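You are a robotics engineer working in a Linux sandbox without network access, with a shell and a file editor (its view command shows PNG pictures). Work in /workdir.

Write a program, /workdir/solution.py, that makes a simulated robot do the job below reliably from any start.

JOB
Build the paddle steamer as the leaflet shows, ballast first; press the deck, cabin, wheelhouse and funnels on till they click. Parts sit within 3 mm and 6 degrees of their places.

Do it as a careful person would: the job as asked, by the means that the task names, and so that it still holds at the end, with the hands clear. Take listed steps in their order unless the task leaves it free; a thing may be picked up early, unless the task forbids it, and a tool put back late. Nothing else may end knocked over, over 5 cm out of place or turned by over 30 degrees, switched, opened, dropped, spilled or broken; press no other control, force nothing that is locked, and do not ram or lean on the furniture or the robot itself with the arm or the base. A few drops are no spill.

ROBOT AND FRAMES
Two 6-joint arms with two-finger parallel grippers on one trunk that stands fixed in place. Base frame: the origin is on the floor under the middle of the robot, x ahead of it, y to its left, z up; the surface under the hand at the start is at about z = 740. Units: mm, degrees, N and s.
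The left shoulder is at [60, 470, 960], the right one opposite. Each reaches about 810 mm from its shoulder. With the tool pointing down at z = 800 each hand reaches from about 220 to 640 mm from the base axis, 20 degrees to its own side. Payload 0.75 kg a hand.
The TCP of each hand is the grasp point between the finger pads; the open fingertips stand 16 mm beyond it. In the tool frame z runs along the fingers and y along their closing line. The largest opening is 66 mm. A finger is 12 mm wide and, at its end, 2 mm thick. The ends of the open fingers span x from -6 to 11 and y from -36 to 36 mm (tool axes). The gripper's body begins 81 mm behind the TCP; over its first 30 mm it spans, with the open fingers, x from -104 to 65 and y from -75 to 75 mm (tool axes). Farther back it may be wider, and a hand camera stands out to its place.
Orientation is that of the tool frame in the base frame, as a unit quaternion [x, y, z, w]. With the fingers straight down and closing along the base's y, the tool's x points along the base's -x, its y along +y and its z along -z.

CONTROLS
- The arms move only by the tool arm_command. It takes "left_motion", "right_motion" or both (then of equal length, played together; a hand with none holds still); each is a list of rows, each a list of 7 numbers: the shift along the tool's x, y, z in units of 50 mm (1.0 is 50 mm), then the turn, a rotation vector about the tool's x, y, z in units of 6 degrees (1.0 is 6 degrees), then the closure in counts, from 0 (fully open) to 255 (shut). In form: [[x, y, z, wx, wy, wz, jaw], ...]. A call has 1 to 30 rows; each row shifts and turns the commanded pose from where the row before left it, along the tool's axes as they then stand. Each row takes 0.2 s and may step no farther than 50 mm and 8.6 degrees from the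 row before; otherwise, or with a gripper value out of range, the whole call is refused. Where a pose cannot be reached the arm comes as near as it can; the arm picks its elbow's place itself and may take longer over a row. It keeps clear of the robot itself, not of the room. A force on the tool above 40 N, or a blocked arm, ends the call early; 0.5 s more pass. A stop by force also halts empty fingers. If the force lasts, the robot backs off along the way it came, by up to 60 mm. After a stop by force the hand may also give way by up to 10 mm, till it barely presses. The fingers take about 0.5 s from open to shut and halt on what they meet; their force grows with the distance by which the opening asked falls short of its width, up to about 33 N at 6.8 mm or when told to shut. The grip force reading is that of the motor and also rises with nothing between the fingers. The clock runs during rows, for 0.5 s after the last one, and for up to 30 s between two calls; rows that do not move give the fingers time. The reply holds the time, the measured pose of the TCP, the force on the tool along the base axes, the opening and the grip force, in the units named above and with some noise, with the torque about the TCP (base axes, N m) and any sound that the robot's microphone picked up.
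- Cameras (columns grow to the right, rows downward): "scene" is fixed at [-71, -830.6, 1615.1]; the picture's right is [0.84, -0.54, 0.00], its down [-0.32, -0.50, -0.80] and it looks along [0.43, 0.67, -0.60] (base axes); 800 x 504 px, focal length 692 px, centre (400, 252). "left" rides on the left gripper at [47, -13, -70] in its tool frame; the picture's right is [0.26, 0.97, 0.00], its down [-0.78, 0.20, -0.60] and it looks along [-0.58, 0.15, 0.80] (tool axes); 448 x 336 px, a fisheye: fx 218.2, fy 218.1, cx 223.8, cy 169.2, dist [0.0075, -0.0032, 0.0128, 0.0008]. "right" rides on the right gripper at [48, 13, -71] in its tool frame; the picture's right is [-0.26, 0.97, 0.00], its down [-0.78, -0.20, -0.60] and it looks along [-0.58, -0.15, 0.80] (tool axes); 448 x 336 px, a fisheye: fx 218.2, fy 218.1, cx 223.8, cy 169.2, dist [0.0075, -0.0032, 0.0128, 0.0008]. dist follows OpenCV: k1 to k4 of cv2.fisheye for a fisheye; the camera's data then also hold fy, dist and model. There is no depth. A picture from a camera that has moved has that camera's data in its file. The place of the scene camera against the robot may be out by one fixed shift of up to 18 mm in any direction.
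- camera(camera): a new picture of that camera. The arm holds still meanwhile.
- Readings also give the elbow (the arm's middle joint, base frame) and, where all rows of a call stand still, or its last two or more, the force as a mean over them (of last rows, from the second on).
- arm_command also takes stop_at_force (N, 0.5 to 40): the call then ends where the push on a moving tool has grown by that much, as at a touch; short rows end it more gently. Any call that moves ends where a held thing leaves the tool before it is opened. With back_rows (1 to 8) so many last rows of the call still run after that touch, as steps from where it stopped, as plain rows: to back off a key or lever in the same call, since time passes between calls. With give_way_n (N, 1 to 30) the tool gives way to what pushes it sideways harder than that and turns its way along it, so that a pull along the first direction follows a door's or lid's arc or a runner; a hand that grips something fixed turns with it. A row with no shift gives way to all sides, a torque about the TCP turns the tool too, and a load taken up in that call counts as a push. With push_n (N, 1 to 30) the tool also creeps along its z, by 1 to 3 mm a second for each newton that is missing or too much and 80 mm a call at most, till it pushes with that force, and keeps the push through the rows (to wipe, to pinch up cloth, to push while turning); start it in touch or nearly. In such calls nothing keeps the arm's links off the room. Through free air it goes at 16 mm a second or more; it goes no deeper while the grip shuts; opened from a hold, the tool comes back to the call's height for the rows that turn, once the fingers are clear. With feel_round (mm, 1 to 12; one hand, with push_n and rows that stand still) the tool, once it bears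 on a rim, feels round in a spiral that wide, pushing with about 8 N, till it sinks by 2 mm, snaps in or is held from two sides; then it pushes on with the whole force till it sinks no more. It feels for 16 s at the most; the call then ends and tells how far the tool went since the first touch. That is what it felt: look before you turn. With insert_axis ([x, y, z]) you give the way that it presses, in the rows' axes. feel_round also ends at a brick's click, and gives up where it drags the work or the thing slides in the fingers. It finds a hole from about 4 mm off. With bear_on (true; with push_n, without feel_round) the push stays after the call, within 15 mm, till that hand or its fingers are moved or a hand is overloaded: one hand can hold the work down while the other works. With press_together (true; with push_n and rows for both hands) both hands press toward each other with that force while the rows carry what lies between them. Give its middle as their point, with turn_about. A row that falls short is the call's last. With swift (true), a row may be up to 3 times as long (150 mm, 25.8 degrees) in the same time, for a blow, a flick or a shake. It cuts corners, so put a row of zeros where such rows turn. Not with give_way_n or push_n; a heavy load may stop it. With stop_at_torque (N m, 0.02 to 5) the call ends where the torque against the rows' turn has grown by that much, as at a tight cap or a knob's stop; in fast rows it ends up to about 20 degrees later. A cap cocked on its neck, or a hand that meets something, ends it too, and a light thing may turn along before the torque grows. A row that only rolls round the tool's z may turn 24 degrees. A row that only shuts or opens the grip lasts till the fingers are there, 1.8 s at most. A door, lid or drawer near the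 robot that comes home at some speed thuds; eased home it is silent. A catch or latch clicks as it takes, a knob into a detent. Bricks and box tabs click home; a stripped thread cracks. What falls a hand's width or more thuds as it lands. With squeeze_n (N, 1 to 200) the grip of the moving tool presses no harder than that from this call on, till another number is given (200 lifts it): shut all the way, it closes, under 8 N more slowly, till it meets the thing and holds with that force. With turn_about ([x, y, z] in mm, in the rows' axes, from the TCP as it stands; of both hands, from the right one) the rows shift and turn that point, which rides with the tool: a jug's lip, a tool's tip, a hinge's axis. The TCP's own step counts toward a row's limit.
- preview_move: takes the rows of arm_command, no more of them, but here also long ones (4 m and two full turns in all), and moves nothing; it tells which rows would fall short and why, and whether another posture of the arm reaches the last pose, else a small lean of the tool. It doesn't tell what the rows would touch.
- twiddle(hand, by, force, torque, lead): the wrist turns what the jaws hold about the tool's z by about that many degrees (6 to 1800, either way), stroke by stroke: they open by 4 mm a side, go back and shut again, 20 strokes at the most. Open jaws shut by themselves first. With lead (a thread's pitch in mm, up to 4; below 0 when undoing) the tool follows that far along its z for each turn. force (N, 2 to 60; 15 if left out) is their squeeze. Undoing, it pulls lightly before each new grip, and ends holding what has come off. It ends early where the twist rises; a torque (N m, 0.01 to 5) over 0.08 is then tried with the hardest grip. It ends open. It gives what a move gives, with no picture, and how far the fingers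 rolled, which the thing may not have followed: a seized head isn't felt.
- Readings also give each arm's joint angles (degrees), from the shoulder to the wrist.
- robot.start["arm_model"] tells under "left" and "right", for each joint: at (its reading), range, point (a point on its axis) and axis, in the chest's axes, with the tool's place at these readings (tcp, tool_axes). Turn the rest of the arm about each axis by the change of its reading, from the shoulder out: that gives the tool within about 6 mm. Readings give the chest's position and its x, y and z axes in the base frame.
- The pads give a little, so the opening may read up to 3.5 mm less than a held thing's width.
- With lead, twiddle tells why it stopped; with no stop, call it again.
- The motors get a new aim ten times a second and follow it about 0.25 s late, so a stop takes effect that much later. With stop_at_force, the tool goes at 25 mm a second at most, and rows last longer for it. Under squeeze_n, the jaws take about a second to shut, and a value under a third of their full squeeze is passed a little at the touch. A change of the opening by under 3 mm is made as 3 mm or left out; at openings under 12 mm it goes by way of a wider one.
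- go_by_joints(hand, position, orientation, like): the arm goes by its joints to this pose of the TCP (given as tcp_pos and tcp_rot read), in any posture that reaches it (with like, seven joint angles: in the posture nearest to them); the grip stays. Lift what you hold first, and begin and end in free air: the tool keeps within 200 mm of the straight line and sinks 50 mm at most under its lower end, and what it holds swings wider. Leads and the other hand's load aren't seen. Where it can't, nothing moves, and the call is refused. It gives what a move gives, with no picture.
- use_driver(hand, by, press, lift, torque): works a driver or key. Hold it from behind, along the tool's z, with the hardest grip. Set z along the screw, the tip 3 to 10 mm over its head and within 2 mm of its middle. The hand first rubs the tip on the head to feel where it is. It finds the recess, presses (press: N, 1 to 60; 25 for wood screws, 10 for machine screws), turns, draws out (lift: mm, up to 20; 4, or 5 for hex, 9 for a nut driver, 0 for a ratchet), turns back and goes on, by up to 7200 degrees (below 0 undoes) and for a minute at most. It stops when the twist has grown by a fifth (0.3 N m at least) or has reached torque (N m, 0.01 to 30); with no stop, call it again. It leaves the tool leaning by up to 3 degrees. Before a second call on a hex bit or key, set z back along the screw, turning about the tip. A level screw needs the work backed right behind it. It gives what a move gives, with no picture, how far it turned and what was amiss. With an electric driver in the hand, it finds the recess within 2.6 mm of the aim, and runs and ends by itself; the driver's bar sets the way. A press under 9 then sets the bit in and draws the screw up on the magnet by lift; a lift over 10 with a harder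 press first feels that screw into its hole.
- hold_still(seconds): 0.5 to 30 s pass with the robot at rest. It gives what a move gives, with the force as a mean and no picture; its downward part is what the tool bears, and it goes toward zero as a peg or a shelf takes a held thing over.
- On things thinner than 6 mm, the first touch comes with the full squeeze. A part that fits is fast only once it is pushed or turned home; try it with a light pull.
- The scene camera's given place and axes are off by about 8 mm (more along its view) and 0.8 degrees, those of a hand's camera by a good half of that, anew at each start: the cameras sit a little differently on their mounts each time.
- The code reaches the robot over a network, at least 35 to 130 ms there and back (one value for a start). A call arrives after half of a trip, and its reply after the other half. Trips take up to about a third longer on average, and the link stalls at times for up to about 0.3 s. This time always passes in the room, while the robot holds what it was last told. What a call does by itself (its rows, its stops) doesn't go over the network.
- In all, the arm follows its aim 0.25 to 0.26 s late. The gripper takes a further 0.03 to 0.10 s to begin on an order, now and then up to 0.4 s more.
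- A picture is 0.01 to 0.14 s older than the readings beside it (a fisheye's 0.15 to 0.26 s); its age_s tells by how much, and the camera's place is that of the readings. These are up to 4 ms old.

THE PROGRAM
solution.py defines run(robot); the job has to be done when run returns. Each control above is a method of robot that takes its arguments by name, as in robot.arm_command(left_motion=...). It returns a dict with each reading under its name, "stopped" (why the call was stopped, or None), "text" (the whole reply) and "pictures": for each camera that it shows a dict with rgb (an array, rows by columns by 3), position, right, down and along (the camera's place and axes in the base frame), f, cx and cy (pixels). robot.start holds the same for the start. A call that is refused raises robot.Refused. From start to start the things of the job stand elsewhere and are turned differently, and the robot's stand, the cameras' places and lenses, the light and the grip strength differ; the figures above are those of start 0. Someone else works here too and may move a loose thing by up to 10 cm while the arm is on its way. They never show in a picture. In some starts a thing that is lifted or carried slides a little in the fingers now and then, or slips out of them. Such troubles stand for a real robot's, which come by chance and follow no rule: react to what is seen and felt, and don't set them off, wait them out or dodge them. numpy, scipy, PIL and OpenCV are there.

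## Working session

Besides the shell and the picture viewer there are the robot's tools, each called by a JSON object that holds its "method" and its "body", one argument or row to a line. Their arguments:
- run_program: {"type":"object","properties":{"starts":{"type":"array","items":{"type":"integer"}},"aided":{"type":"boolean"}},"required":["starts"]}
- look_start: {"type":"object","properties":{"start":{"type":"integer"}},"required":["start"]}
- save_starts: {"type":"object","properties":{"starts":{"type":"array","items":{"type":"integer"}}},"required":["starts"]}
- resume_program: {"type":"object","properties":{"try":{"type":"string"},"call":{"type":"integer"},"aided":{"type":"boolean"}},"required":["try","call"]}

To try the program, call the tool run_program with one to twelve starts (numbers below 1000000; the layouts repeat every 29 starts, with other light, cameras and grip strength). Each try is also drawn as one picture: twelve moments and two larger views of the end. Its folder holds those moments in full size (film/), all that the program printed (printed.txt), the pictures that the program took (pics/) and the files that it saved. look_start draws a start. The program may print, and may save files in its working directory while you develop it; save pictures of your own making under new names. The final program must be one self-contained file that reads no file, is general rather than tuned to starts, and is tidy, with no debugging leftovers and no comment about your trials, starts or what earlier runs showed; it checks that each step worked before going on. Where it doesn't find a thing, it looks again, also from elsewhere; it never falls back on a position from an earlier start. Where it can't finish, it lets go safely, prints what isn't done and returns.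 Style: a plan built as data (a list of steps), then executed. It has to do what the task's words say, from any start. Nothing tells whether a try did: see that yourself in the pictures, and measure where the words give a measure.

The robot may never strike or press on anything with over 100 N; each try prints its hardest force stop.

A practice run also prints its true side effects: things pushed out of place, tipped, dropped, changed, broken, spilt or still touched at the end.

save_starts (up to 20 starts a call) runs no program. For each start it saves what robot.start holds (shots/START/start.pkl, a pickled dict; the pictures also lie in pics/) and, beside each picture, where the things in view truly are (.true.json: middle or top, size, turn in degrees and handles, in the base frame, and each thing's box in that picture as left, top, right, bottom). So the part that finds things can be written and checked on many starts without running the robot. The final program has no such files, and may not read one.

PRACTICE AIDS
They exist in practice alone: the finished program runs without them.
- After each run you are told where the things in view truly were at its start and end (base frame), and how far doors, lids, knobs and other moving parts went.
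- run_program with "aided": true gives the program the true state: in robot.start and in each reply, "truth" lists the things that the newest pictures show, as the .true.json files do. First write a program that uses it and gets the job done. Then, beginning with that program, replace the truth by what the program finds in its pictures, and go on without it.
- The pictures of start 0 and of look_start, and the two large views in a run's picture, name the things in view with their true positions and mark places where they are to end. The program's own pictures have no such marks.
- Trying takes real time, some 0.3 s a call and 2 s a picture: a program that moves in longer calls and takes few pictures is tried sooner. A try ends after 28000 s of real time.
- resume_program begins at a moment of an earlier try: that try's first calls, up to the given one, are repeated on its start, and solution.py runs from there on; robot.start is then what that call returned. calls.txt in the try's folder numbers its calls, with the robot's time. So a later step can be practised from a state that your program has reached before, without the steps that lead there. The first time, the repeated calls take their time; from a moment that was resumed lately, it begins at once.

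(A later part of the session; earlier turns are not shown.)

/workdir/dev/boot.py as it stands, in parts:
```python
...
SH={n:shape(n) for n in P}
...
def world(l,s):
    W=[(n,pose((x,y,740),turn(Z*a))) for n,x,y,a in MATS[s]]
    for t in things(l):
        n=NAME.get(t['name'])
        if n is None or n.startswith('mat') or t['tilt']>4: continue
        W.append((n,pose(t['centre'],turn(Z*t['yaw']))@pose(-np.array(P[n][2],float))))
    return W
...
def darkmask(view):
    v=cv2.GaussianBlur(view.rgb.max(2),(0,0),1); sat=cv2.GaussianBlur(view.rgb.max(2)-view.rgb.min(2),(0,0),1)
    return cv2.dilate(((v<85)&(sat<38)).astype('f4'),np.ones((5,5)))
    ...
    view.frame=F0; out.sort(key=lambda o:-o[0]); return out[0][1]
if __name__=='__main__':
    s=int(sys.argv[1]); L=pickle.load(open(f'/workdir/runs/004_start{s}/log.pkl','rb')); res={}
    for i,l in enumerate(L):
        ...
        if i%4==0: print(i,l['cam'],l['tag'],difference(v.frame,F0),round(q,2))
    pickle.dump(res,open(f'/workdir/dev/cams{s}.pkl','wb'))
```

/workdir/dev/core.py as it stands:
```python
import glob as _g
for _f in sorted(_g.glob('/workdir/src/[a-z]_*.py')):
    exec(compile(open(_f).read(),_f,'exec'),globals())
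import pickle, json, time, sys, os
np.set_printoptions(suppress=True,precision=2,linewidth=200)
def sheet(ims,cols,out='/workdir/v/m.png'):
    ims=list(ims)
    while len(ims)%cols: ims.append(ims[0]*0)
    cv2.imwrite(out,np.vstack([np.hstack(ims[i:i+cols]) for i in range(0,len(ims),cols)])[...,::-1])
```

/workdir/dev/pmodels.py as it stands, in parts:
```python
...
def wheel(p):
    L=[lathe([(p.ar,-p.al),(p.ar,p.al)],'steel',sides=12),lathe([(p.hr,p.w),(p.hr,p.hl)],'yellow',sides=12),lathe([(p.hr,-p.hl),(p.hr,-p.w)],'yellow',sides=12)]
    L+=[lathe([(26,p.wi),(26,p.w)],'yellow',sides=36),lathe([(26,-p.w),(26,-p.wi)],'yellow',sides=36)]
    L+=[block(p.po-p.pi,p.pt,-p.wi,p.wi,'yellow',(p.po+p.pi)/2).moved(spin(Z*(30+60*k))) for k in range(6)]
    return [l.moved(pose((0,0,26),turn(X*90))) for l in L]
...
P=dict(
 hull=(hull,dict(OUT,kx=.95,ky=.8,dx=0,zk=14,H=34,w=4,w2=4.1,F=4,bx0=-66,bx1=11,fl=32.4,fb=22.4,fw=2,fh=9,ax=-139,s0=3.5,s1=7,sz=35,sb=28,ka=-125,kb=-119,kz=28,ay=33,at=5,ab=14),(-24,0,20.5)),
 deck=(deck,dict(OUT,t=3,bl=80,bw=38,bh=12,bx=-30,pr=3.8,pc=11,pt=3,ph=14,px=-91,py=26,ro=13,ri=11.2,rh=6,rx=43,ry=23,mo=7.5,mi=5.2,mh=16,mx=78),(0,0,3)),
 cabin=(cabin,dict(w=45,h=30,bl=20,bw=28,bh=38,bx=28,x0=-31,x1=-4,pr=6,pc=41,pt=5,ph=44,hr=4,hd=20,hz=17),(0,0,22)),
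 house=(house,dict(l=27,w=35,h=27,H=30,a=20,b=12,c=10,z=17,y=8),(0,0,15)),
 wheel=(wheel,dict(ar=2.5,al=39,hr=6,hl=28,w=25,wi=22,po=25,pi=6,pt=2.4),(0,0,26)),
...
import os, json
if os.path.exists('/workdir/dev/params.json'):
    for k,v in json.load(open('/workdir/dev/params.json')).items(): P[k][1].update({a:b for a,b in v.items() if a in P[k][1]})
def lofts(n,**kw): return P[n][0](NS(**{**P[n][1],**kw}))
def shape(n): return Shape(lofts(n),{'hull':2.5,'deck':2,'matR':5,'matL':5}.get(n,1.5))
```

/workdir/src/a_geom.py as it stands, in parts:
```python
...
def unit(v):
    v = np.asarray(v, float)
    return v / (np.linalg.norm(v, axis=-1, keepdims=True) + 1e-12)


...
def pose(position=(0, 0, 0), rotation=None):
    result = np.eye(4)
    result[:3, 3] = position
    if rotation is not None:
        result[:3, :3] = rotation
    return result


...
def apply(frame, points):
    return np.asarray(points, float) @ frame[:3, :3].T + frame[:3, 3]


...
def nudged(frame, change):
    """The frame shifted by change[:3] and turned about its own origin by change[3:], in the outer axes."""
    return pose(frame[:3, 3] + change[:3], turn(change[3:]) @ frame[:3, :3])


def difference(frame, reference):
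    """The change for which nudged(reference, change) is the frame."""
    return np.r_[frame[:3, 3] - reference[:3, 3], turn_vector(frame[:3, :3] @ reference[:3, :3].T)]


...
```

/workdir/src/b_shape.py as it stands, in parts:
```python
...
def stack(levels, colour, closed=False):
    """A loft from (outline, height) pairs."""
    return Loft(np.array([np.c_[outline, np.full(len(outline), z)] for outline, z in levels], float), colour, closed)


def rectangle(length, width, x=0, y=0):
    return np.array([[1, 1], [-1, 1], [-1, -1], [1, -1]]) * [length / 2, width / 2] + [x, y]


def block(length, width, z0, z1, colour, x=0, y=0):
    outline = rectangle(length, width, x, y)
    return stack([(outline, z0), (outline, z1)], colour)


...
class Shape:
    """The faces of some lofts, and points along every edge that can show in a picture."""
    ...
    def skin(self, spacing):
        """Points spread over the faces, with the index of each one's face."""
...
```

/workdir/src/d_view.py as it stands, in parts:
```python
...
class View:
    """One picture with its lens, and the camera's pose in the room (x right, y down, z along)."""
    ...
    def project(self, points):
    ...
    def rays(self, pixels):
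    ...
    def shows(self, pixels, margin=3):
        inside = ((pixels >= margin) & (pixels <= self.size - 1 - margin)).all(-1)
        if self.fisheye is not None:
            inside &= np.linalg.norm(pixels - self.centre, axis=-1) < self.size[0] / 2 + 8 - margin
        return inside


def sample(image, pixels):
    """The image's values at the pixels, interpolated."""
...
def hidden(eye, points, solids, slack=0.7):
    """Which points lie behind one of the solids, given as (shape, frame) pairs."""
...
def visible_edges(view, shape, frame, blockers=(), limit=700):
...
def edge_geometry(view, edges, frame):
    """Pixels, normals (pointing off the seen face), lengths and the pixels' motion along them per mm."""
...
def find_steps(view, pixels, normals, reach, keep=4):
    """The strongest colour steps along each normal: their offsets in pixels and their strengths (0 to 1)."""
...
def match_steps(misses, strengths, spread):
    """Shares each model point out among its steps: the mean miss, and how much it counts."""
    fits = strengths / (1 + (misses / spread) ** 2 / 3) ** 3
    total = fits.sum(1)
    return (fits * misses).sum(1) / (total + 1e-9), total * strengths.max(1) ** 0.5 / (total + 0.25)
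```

View /workdir/v/m.png

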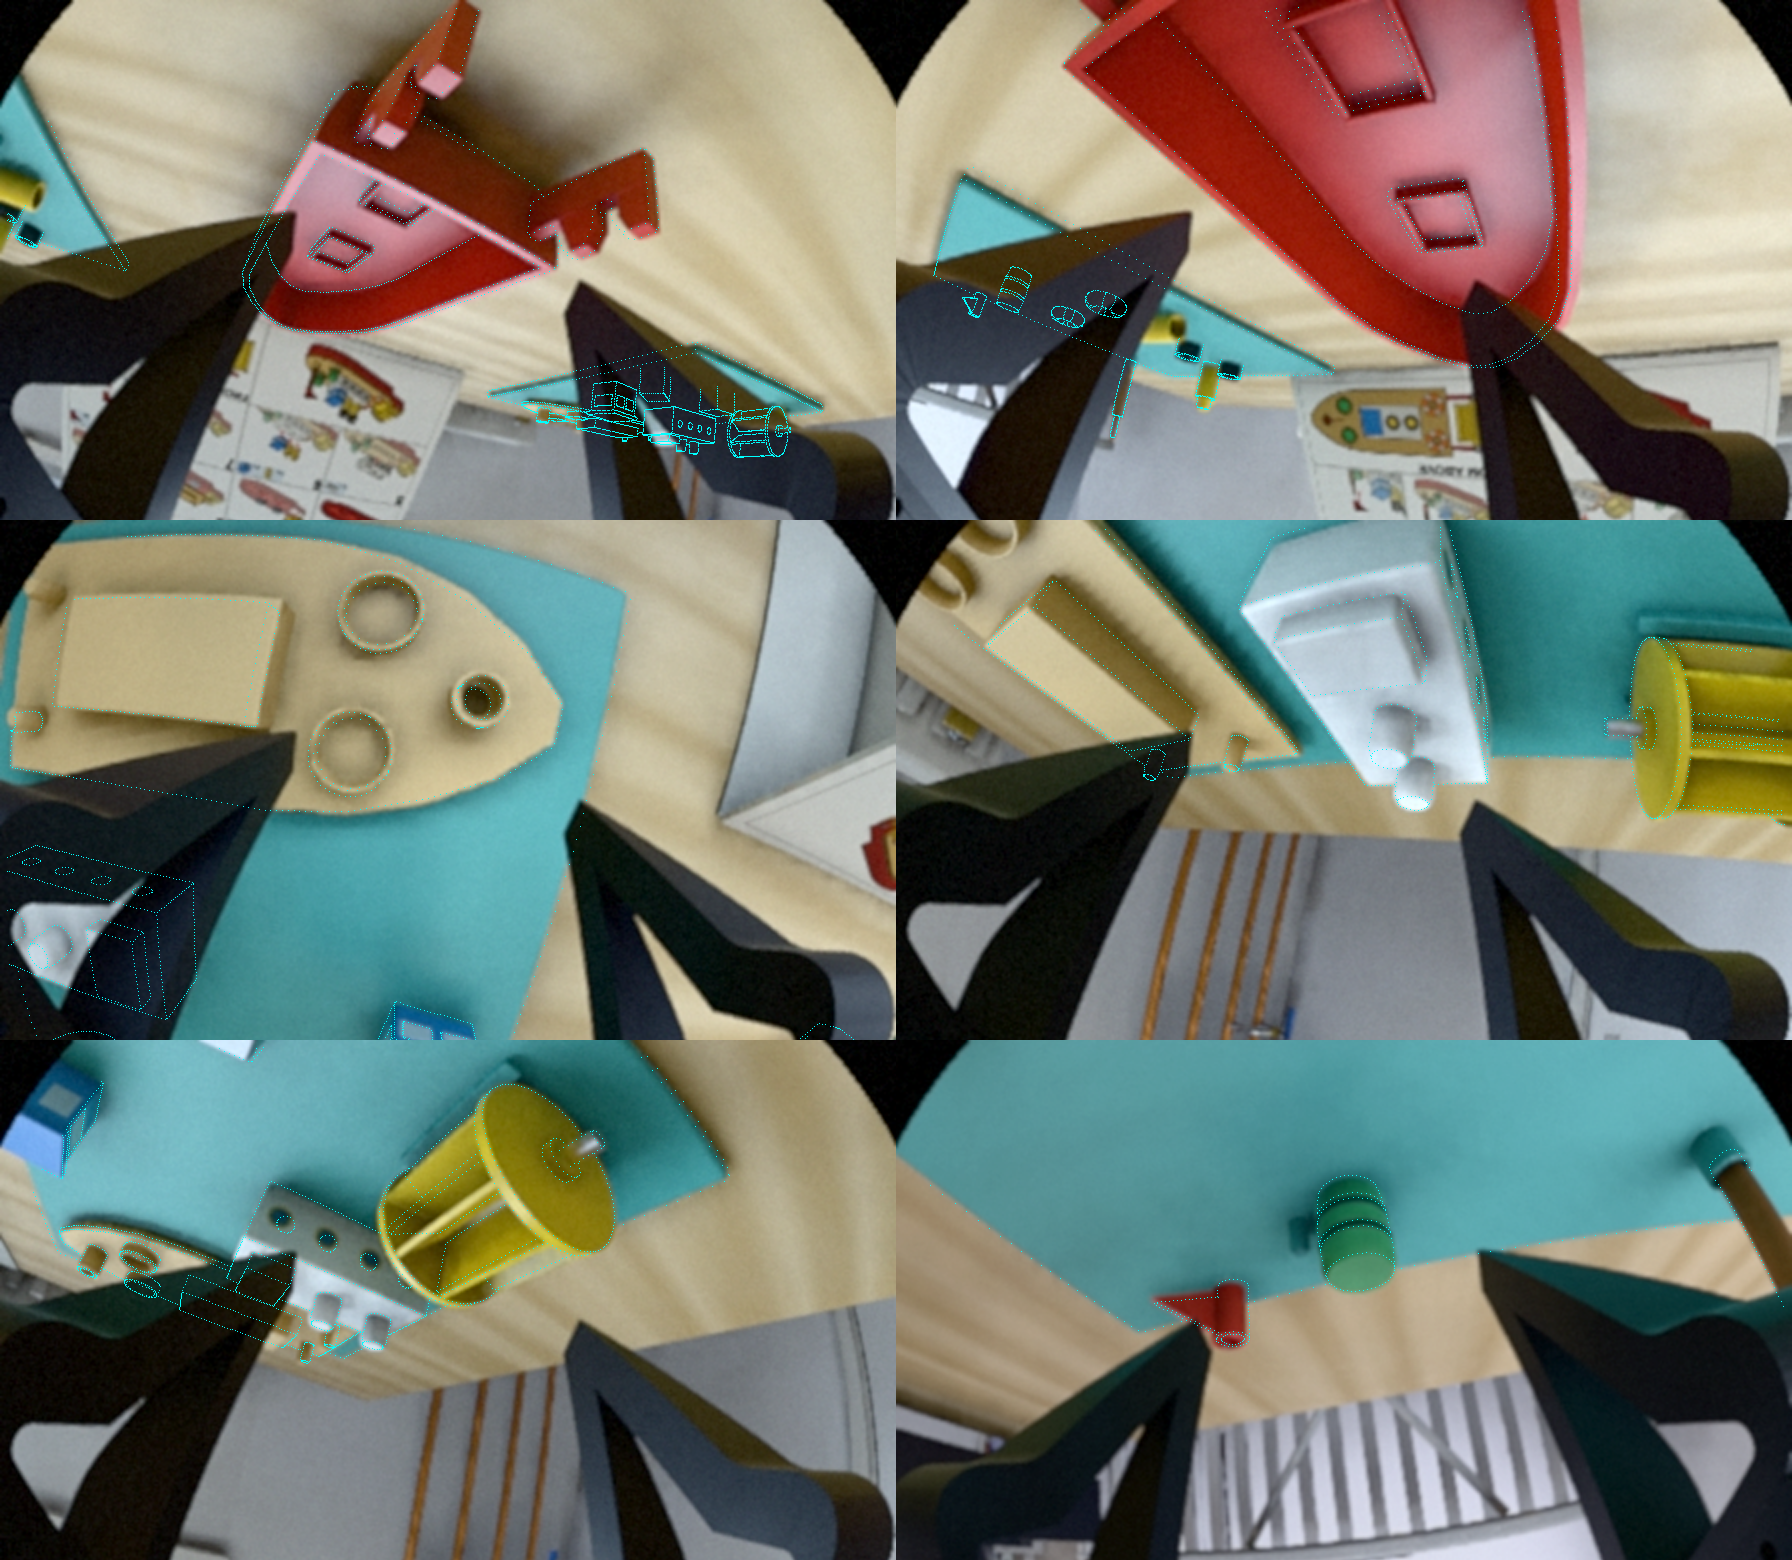

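```bash
cd /workdir/dev && cat > fitp.py <<'E'
from boot import *
RANGE=dict(hull=(1,16),ballast=(16,21),wheel=(21,26),top=(26,31),buoy=(31,36),barrel=(36,41),mast=(41,48),pennant=(48,53),deck=(53,65),cabin=(65,70),house=(70,75),funnel=(75,80))
_L={}
def load(s):
    if s not in _L: _L[s]=(pickle.load(open(f'/workdir/runs/004_start{s}/log.pkl','rb')),pickle.load(open(f'cams{s}.pkl','rb')))
    return _L[s]
def data(n,starts=(18,12,3)):
    D=[]
    for s in starts:
        L,C=load(s)
        for i in range(*RANGE[n]):
            if C[i][2]<.39: continue
            v=View(L[i]['pic'],C[i][0]); W=world(L[i],s)
            c=[T for m,T in W if m==n and np.linalg.norm(T[:3,3]-v.eye)<220 and v.shows(v.project(apply(T,SH[n].points))).mean()>.3]
            if not c: continue
            T=min(c,key=lambda T:np.linalg.norm(T[:3,3]-v.eye))
            D.append(dict(v=v,T=T.copy(),T0=T.copy(),mask=darkmask(v)*(n!='top'),tag=f'{s}:{i}',bl=[(SH[m],U) for m,U in W if U is not T and not m.startswith('mat')]))
    return D
def fitparams(n,D,fixed=(),sched=((6,2.5),(5,2),(4,1.5),(3,1),(3,.7),(2,.6),(2,.5)),sig=2.5,pp=(3,3,3,1,1,1.5)):
    par=P[n][1]; keys=[k for k in par if k not in fixed]; p0=np.array([par[k] for k in keys],float); p=p0.copy()
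    corners=lambda p:np.vstack([l.rings.reshape(-1,3) for l in lofts(n,**dict(zip(keys,p)))])
    sc=np.array([.02 if k in('kx','ky') else 1 for k in keys])
    for reach,spread in sched:
        par.update(dict(zip(keys,map(float,p)))); sh=shape(n); c0=corners(p)
        dC=np.array([(corners(p+1e-3*np.eye(len(p))[j])-c0)/1e-3 for j in range(len(p))])
        dP=dC[:,sh.ends[:,0]]*(1-sh.fraction)[:,None]+dC[:,sh.ends[:,1]]*sh.fraction[:,None]
        for d in D:
            v,T=d['v'],d['T']; e=visible_edges(v,sh,T,d['bl'],1200); u,nn,ln,pull=edge_geometry(v,e,T); k=sample(d['mask'],u)<.1
            off,st=find_steps(v,u,nn,reach)
            J=np.c_[pull,np.radians(np.cross(apply(T,e.points)-T[:3,3],pull)),np.einsum('pni,ni->np',dP[:,e.index],pull@T[:3,:3])]
            d.update(J=J[k],off=off[k],st=st[k],ln=np.minimum(ln,4)[k],x=np.zeros(6),Ts=T.copy(),idx=e.index[k])
        dp=np.zeros(len(p))
        for it in range(6):
            A=np.diag(1/(sig*sc)**2); b=-A@(p+dp-p0)
            for d in D:
                m,w=match_steps(d['off']-(d['J']@np.r_[d['x'],dp])[:,None],d['st'],spread); d['q']=(w*d['ln']).sum()/d['ln'].sum(); d['m']=m; d['w']=w
                w=w*d['ln']/spread**2/8; H=d['J'].T@(d['J']*w[:,None]); g=d['J'].T@(w*m)
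                pr=np.diag(1/np.array(pp,float)**2); H[:6,:6]+=pr; g[:6]-=pr@difference(nudged(d['Ts'],d['x']),d['T0'])
                K=np.linalg.inv(H[:6,:6]); A+=H[6:,6:]-H[6:,:6]@K@H[:6,6:]; b+=g[6:]-H[6:,:6]@K@g[:6]; d['s']=(K,H[:6,6:],g[:6])
            st=np.linalg.solve(A,b); dp+=st
            for d in D: K,B,g=d['s']; d['x']+=K@(g-B@st)
        p+=dp
        for d in D: d['T']=nudged(d['Ts'],d['x'])
    par.update(dict(zip(keys,map(float,p)))); sd=np.sqrt(np.diag(np.linalg.inv(A)))
    print(n,len(D),'q',round(np.mean([d['q'] for d in D]),3),' '.join(f'{k}={x:.2f}'+(f'(±{s:.1f})' if s>.15 else '') for k,x,s in zip(keys,p,sd)))
    if 'T0' in D[0]: print('   mean shift',np.mean([difference(d['T'],d['T0']) for d in D],0))
    SH[n]=shape(n)
def save(): json.dump({k:v[1] for k,v in P.items()},open('/workdir/dev/params.json','w'))
def zoom(v,items,centre,half,n=400,blockers=(),gamma=.8,dots=True):
    z=unit(np.array(centre)-v.eye); r=unit(np.cross(z,Z) if abs(z[2])<.95 else np.cross(z,v.frame[:3,1])); d=np.cross(z,r)
    dist=np.linalg.norm(np.array(centre)-v.eye)
    w=View(dict(rgb=np.zeros((n,n,3)),f=n/2/half*dist,cx=n/2,cy=n/2),pose(v.eye,np.c_[r,d,z]))
    g=np.stack(np.meshgrid(np.arange(n),np.arange(n)),-1); uv=v.project(v.eye+w.rays(g)*100).astype('f4')
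    im=cv2.remap(v.rgb,uv,None,cv2.INTER_CUBIC); im=(255*(im.clip(0,255)/255)**gamma).astype('u1')
    for sh,T in items:
        e=visible_edges(w,sh,T,[b for b in [*items,*blockers] if b[1] is not T],3000)
        for p in w.project(apply(T,e.points)): cv2.rectangle(im,(int(round(p[0]-.5)),int(round(p[1]-.5))),(int(round(p[0]+.5)),int(round(p[1]+.5))),(255,0,255),-1)
    return im
if __name__=='__main__':
    ims=[]
    for n in sys.argv[1:]:
        D=data(n); fitparams(n,D,fixed=dict(hull=('w2',),mast=('z0',),funnel=('H','d','ri'),house=('H',),cabin=('ph',),ballast=()).get(n,()))
        for d in D[::max(1,len(D)//4)][:4]:
            sh=SH[n]; c=apply(d['T'],sh.middle); ims.append(zoom(d['v'],[(sh,d['T'])],c,sh.radius*.95,420)); cv2.putText(ims[-1],d['tag'],(3,14),0,.5,(255,255,0))
    save(); sheet(ims,4)
E
sed -i 's/spin(Z\*(30+60\*k))) for k in range(6)/spin(Z*(45*k))) for k in range(8)/' pmodels.py
export OMP_NUM_THREADS=1 OPENBLAS_NUM_THREADS=1; python3 boot.py 3 >/tmp/b3; time python3 fitp.py hull deck cabin wheel
```

```text
hull 39 q 0.5 y0=6.93 x1=90.02(±0.3) y1=23.48(±0.2) x2=69.10(±0.3) y2=36.01 x3=45.01(±0.3) y3=43.50 x4=18.82(±0.4) kx=0.96 ky=0.85 dx=0.42(±0.3) zk=11.16 H=34.14 w=3.52 F=2.77 bx0=-63.38 bx1=9.39 fl=33.78 fb=23.69 fw=0.03 fh=8.60 ax=-141.12 s0=3.77 s1=7.13 sz=34.95(±0.2) sb=27.00 ka=-127.17 kb=-121.22 kz=26.99 ay=33.12 at=5.72 ab=12.82
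   mean shift [ 0.58 -0.15 -0.58  0.02 -0.06  0.05]
deck 20 q 0.58 y0=6.92(±0.2) x1=90.24(±0.5) y1=23.48(±0.4) x2=69.25(±0.6) y2=35.93(±0.3) x3=45.49(±0.6) y3=43.48 x4=18.07(±1.0) t=0.30(±0.3) bl=80.50 bw=38.47 bh=15.94 bx=-23.86 pr=4.34 pc=10.19(±0.8) pt=2.94 ph=16.29 px=-88.23 py=24.06 ro=12.54 ri=12.51 rh=6.53 rx=43.88 ry=22.07 mo=7.73 mi=7.58 mh=15.50 mx=77.93
   mean shift [-0.17  0.69  0.14 -0.05 -0.42  0.1 ]
cabin 11 q 0.519 w=45.82 h=29.31 bl=20.37 bw=28.56 bh=38.56 bx=28.29 x0=-31.43 x1=-4.14 pr=6.46 pc=42.11(±0.2) pt=5.17 hr=0.94(±0.5) hd=21.28(±0.5) hz=20.28(±0.8)
   mean shift [ 0.24  0.03 -0.34  0.13 -0.    0.21]
wheel 13 q 0.571 ar=0.81 al=39.82(±0.3) hr=5.88 hl=28.86 w=25.44 wi=22.21 po=25.66 pi=0.82 pt=0.04
   mean shift [-0.2  -0.38 -0.39 -1.35  0.1   0.17]
real	0m8.448s
user	0m7.923s
sys	0m0.413s
```

View /workdir/v/m.png

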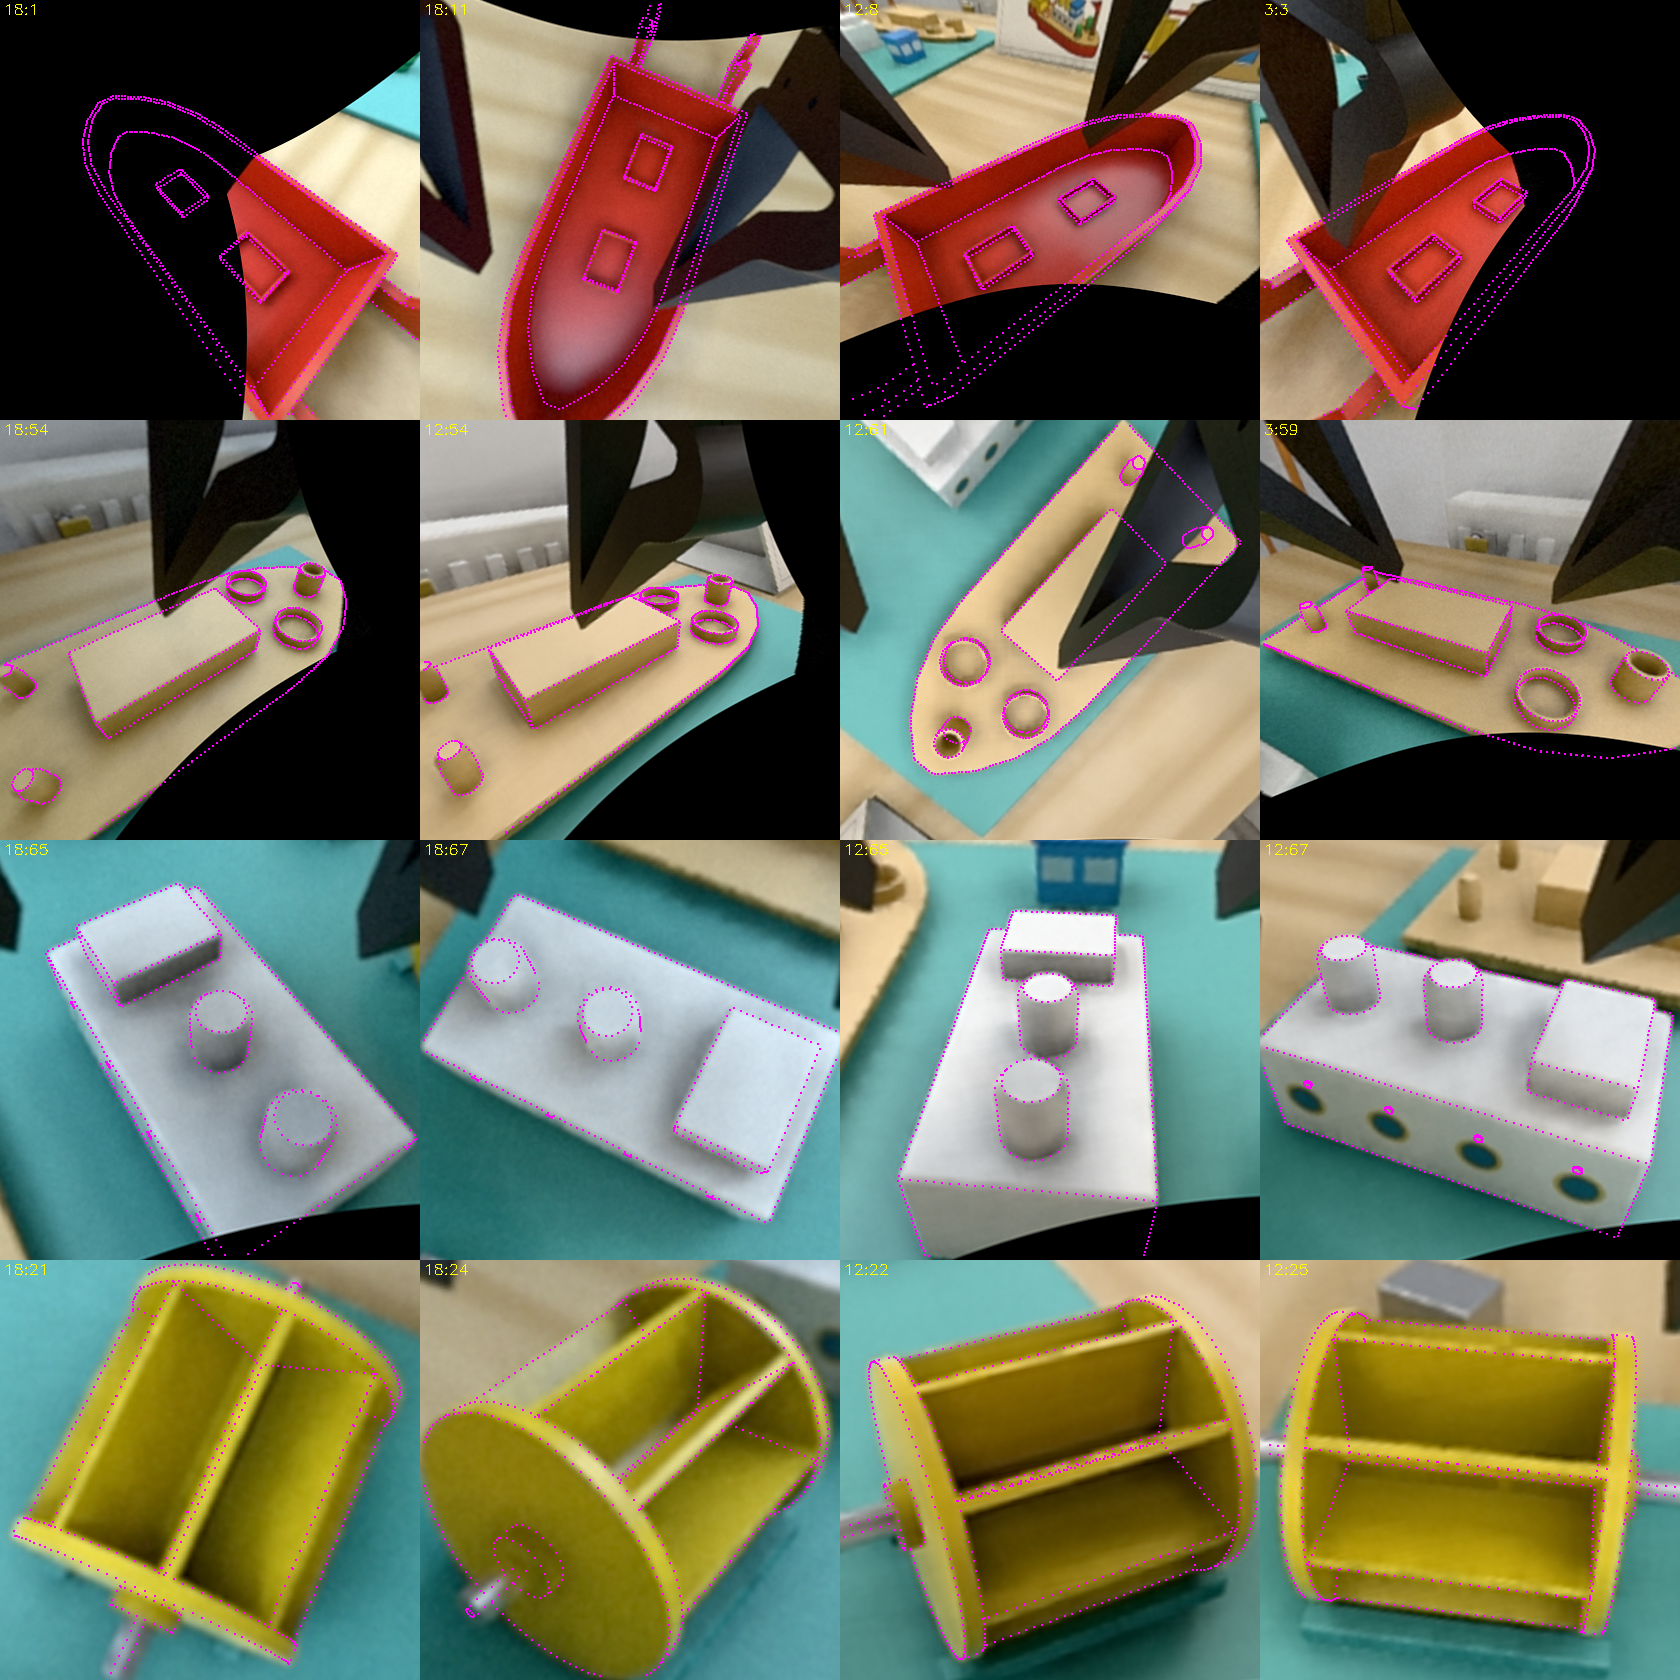

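```bash
cd /workdir/dev && cat > params.json <<'E'
{"hull":{"y0":7,"x1":90,"y1":23.5,"x2":69,"y2":36,"x3":45,"y3":43.5,"x4":19,"kx":0.96,"ky":0.85,"zk":11,"H":34,"w":4,"F":3,"bx0":-63.4,"bx1":9.4,"fh":9,"ax":-141,"s0":3.7,"s1":7.1,"sb":27,"ka":-127,"kb":-121,"kz":27,"at":6,"ab":13},
"deck":{"y0":7,"x1":90,"y1":23.5,"x2":69,"y2":36,"x3":45,"y3":43.5,"x4":19,"bl":80,"bw":38,"bh":16,"bx":-24,"pr":4,"pc":13,"ph":16,"px":-88,"py":24,"ro":13.2,"rh":6,"rx":44,"ry":22,"mo":8.2,"mi":5.6,"mh":16},
"cabin":{"w":46,"h":30,"bh":38.5,"pr":6.3,"pc":42,"hz":15.5,"hd":21.3,"hr":4.5},
"wheel":{"hl":29,"w":25.5,"wi":22.3,"po":25.5,"pi":5}}
E
cat > colstat.py <<'E'
from fitp import *
import collections
S=collections.defaultdict(list)
table=Shape([block(660,1240,-20,0,'wood')],50)
SK={n:SH[n].skin(3 if not n.startswith('mat') else 12) for n in SH}; SK['table']=table.skin(14); SH['table']=table
for s in (18,12,3):
    L,C=load(s)
    for i in range(1,80):
        if C[i][2]<.42: continue
        v=View(L[i]['pic'],C[i][0]); W=world(L[i],s)+[('table',pose((535,0,740)))]; m=darkmask(v); items=[(SH[n],T) for n,T in W]
        g=cv2.GaussianBlur(v.rgb,(0,0),.8); flat=cv2.dilate(np.hypot(cv2.Sobel(g,-1,1,0),cv2.Sobel(g,-1,0,1)).max(2),np.ones((3,3)))
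        for n,T in W:
            p,f=SK[n]; p=apply(T,p); N=SH[n].normals[f]@T[:3,:3].T; u=v.project(p)
            k=v.shows(u,10)&((unit(v.eye-p)*N).sum(1)>.25)&(np.linalg.norm(p-v.eye,axis=1)<260)&(u[:,1]<150)
            if k.sum()<5: continue
            p,f,u,N=p[k],f[k],u[k],N[k]; k=~hidden(v.eye,p,items)&(sample(flat,u)<70)&((sample(m,u)<.1)|(n=='top'))
            for c in set(SH[n].colours[f[k]]):
                kk=k&(SH[n].colours[f]==c)
                if n=='ballast': kk&=N[:,2]>.7
                if kk.sum(): S[(c,n if c in('white','black') else '',s,L[i]['cam'])].append((i,sample(g,u[kk])))
pickle.dump(dict(S),open('colstat.pkl','wb'))
for k in sorted(S):
    a=np.vstack([x for i,x in S[k]]); h=cv2.cvtColor(a[None]/255,cv2.COLOR_RGB2HSV)[0]; h[:,0]=(h[:,0]+40)%360-40
    print(k,len(a),np.median(a,0).round(),'H',np.percentile(h[:,0],[3,50,97]).round(),'S',np.percentile(h[:,1],[3,50,97]),'V',np.percentile(h[:,2],[3,50,97]))
for s in (18,3):
  print([(i,tuple(np.round(np.median(x,0)/np.median(x,0)[1],2)[[0,2]].tolist()),int(np.median(x,0)[1])) for i,x in S[('wood','',s,'left')][::3]])
E
python3 colstat.py
```

```text
(np.str_('black'), 'barrel', 3, 'right') 1 [ 43. 117.  53.] H [129. 129. 129.] S [0.63 0.63 0.63] V [0.46 0.46 0.46]
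(np.str_('black'), 'barrel', 12, 'right') 7 [ 2. 55. 27.] H [147. 149. 153.] S [0.89 0.96 0.98] V [0.19 0.21 0.29]
(np.str_('black'), 'barrel', 18, 'right') 22 [ 2. 51. 34.] H [155. 160. 162.] S [0.93 0.96 0.98] V [0.17 0.2  0.25]
(np.str_('black'), 'top', 3, 'right') 612 [ 1. 21. 19.] H [165. 175. 209.] S [0.28 0.92 0.99] V [0.01 0.08 0.15]
(np.str_('black'), 'top', 12, 'right') 1275 [ 1. 19. 16.] H [148. 173. 214.] S [0.22 0.9  0.99] V [0.01 0.07 0.15]
(np.str_('black'), 'top', 18, 'right') 915 [ 1. 21. 23.] H [ 57. 185. 221.] S [0.35 0.94 0.99] V [0.01 0.09 0.21]
(np.str_('blue'), '', 3, 'left') 892 [ 44. 117. 184.] H [183. 209. 214.] S [0.25 0.76 0.98] V [0.31 0.72 0.91]
(np.str_('blue'), '', 12, 'left') 785 [ 76. 148. 221.] H [183. 212. 215.] S [0.37 0.68 0.98] V [0.29 0.87 0.97]
(np.str_('blue'), '', 18, 'left') 1006 [ 38. 121. 209.] H [192. 210. 215.] S [0.5  0.83 0.99] V [0.26 0.82 1.  ]
(np.str_('brown'), '', 3, 'right') 403 [74. 45. 12.] H [27. 32. 35.] S [0.67 0.84 0.92] V [0.21 0.29 0.37]
(np.str_('brown'), '', 12, 'right') 720 [65. 42.  9.] H [29. 35. 39.] S [0.74 0.86 0.92] V [0.21 0.26 0.33]
(np.str_('brown'), '', 18, 'right') 459 [61. 39. 12.] H [26. 32. 37.] S [0.65 0.79 0.87] V [0.2  0.24 0.32]
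(np.str_('green'), '', 3, 'right') 769 [ 90. 173. 108.] H [130. 131. 149.] S [0.32 0.47 0.89] V [0.3  0.68 0.83]
(np.str_('green'), '', 12, 'right') 1273 [ 72. 149.  86.] H [129. 134. 155.] S [0.31 0.51 0.93] V [0.25 0.58 0.68]
(np.str_('green'), '', 18, 'right') 1333 [ 70. 150. 102.] H [139. 144. 159.] S [0.32 0.52 0.95] V [0.24 0.59 0.92]
(np.str_('orange'), '', 3, 'right') 67 [209. 116.  46.] H [ 23.  26. 176.] S [0.03 0.8  0.95] V [0.45 0.82 0.92]
(np.str_('orange'), '', 12, 'right') 64 [189. 103.  29.] H [ 23.  27. 174.] S [0.03 0.85 0.96] V [0.28 0.74 0.88]
(np.str_('orange'), '', 18, 'right') 49 [206. 112.  36.] H [ 23.  26. 219.] S [0.08 0.82 0.9 ] V [0.52 0.83 0.96]
(np.str_('pane'), '', 3, 'left') 57 [ 97. 124. 128.] H [176. 181. 190.] S [0.2  0.25 0.45] V [0.41 0.5  0.57]
(np.str_('pane'), '', 12, 'left') 63 [ 74. 112. 115.] H [182. 183. 188.] S [0.23 0.37 0.42] V [0.39 0.45 0.54]
(np.str_('pane'), '', 18, 'left') 96 [ 52.  93. 104.] H [190. 192. 198.] S [0.29 0.52 0.57] V [0.36 0.41 0.58]
(np.str_('red'), '', 3, 'left') 32394 [156.  36.  19.] H [-1.  6. 29.] S [0.36 0.87 0.99] V [0.24 0.61 0.84]
(np.str_('red'), '', 3, 'right') 8 [118.  33.   4.] H [14. 15. 15.] S [0.96 0.96 0.97] V [0.45 0.46 0.49]
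(np.str_('red'), '', 12, 'right') 40689 [124.  25.  10.] H [-1.  6. 16.] S [0.49 0.93 1.  ] V [0.28 0.49 0.68]
(np.str_('red'), '', 18, 'left') 34306 [144.  37.  34.] H [-18.  -0.  13.] S [0.29 0.77 0.99] V [0.29 0.56 0.76]
(np.str_('red'), '', 18, 'right') 367 [98. 19.  9.] H [ 2.  5. 11.] S [0.75 0.91 0.98] V [0.26 0.38 0.58]
(np.str_('steel'), '', 3, 'left') 451 [131. 135. 138.] H [ 48. 203. 215.] S [0.02 0.05 0.57] V [0.43 0.55 0.98]
(np.str_('steel'), '', 12, 'left') 98 [157. 162. 171.] H [ 42. 216. 217.] S [0.07 0.08 1.  ] V [0.2  0.67 0.97]
(np.str_('steel'), '', 18, 'left') 550 [133. 148. 161.] H [ 54. 209. 214.] S [0.1  0.21 0.85] V [0.37 0.63 1.  ]
(np.str_('tan'), '', 3, 'left') 21621 [161. 132.  86.] H [36. 37. 39.] S [0.39 0.47 0.68] V [0.42 0.63 0.77]
(np.str_('tan'), '', 12, 'left') 17941 [215. 182. 131.] H [36. 37. 39.] S [0.34 0.38 0.68] V [0.5  0.84 1.  ]
(np.str_('tan'), '', 18, 'left') 11326 [169. 156. 118.] H [42. 45. 47.] S [0.22 0.32 0.6 ] V [0.4  0.66 0.85]
(np.str_('teal'), '', 3, 'left') 1678 [ 80. 150. 143.] H [170. 174. 176.] S [0.36 0.47 0.64] V [0.36 0.59 0.74]
(np.str_('teal'), '', 3, 'right') 3668 [ 92. 165. 158.] H [172. 174. 176.] S [0.33 0.46 0.54] V [0.49 0.65 0.77]
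(np.str_('teal'), '', 12, 'left') 1627 [ 89. 162. 159.] H [171. 177. 180.] S [0.39 0.46 0.6 ] V [0.41 0.63 0.77]
(np.str_('teal'), '', 12, 'right') 4016 [ 75. 149. 141.] H [170. 174. 176.] S [0.4  0.49 0.61] V [0.42 0.59 0.67]
(np.str_('teal'), '', 18, 'left') 1843 [ 69. 155. 162.] H [178. 184. 188.] S [0.47 0.57 0.75] V [0.32 0.64 0.79]
(np.str_('teal'), '', 18, 'right') 4318 [ 85. 163. 170.] H [182. 185. 188.] S [0.4  0.51 0.6 ] V [0.45 0.67 0.81]
(np.str_('white'), 'buoy', 3, 'right') 22 [201. 200. 194.] H [ 38.  72. 175.] S [0.02 0.05 0.33] V [0.76 0.79 0.91]
(np.str_('white'), 'buoy', 12, 'right') 15 [189. 192. 185.] H [ 25.  91. 172.] S [0.03 0.04 0.83] V [0.38 0.75 0.87]
(np.str_('white'), 'buoy', 18, 'right') 16 [203. 212. 225.] H [188. 217. 221.] S [0.07 0.09 0.22] V [0.43 0.88 0.98]
(np.str_('white'), 'cabin', 3, 'left') 2256 [170. 172. 168.] H [ 48.  91. 166.] S [0.01 0.03 0.13] V [0.41 0.68 0.89]
(np.str_('white'), 'cabin', 12, 'left') 3272 [190. 193. 193.] H [ 42. 155. 209.] S [0.01 0.03 0.13] V [0.42 0.76 0.97]
(np.str_('white'), 'cabin', 18, 'left') 2361 [135. 152. 161.] H [144. 202. 207.] S [0.05 0.16 0.25] V [0.38 0.63 1.  ]
(np.str_('wood'), '', 3, 'left') 2813 [188. 162. 116.] H [34. 37. 39.] S [0.26 0.38 0.53] V [0.42 0.74 0.9 ]
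(np.str_('wood'), '', 3, 'right') 2183 [194. 164. 118.] H [34. 36. 41.] S [0.18 0.39 0.49] V [0.55 0.76 0.91]
(np.str_('wood'), '', 12, 'left') 1775 [188. 161. 118.] H [35. 37. 39.] S [0.07 0.37 0.46] V [0.53 0.74 0.93]
(np.str_('wood'), '', 12, 'right') 3810 [176. 150. 107.] H [35. 38. 55.] S [0.14 0.39 0.7 ] V [0.41 0.69 0.81]
(np.str_('wood'), '', 18, 'left') 2374 [184. 171. 134.] H [40. 45. 50.] S [0.14 0.27 0.4 ] V [0.45 0.72 0.89]
(np.str_('wood'), '', 18, 'right') 2271 [182. 161. 130.] H [34. 36. 40.] S [0.09 0.29 0.37] V [0.54 0.71 0.88]
(np.str_('yellow'), '', 3, 'left') 5010 [127. 106.   6.] H [44. 49. 52.] S [0.89 0.95 1.  ] V [0.31 0.5  0.62]
(np.str_('yellow'), '', 3, 'right') 347 [131. 117.  10.] H [47. 52. 55.] S [0.74 0.92 0.97] V [0.36 0.51 0.74]
(np.str_('yellow'), '', 12, 'left') 8715 [131. 110.   7.] H [43. 48. 53.] S [0.74 0.95 1.  ] V [0.23 0.51 0.69]
(np.str_('yellow'), '', 12, 'right') 1065 [114. 101.   8.] H [47. 52. 57.] S [0.64 0.93 0.98] V [0.32 0.45 0.8 ]
(np.str_('yellow'), '', 18, 'left') 7141 [99. 91.  5.] H [46. 53. 59.] S [0.83 0.95 1.  ] V [0.23 0.39 0.53]
(np.str_('yellow'), '', 18, 'right') 705 [107. 102.  13.] H [47. 57. 64.] S [0.42 0.87 0.95] V [0.29 0.42 0.93]
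[(1, (1.0700000524520874, 0.7799999713897705), 194), (4, (1.059999942779541, 0.8100000023841858), 176), (7, (1.0700000524520874, 0.800000011920929), 201), (10, (1.100000023841858, 0.75), 141), (17, (1.0800000429153442, 0.75), 163), (21, (1.090000033378601, 0.75), 136), (24, (1.090000033378601, 0.75), 144), (60, (1.0700000524520874, 0.7699999809265137), 120), (66, (1.100000023841858, 0.7200000286102295), 128), (71, (1.0399999618530273, 0.8299999833106995), 182)]
[(3, (1.149999976158142, 0.75), 170), (6, (1.1799999475479126, 0.7200000286102295), 176), (9, (1.1699999570846558, 0.75), 178), (13, (1.1799999475479126, 0.7300000190734863), 183), (18, (1.1699999570846558, 0.75), 180), (21, (1.159999966621399, 0.7200000286102295), 152), (53, (1.2100000381469727, 0.6299999952316284), 98), (61, (1.190000057220459, 0.7599999904632568), 129), (66, (1.190000057220459, 0.6600000262260437), 112), (70, (1.1299999952316284, 0.7200000286102295), 140), (73, (1.1699999570846558, 0.7200000286102295), 152)]
```

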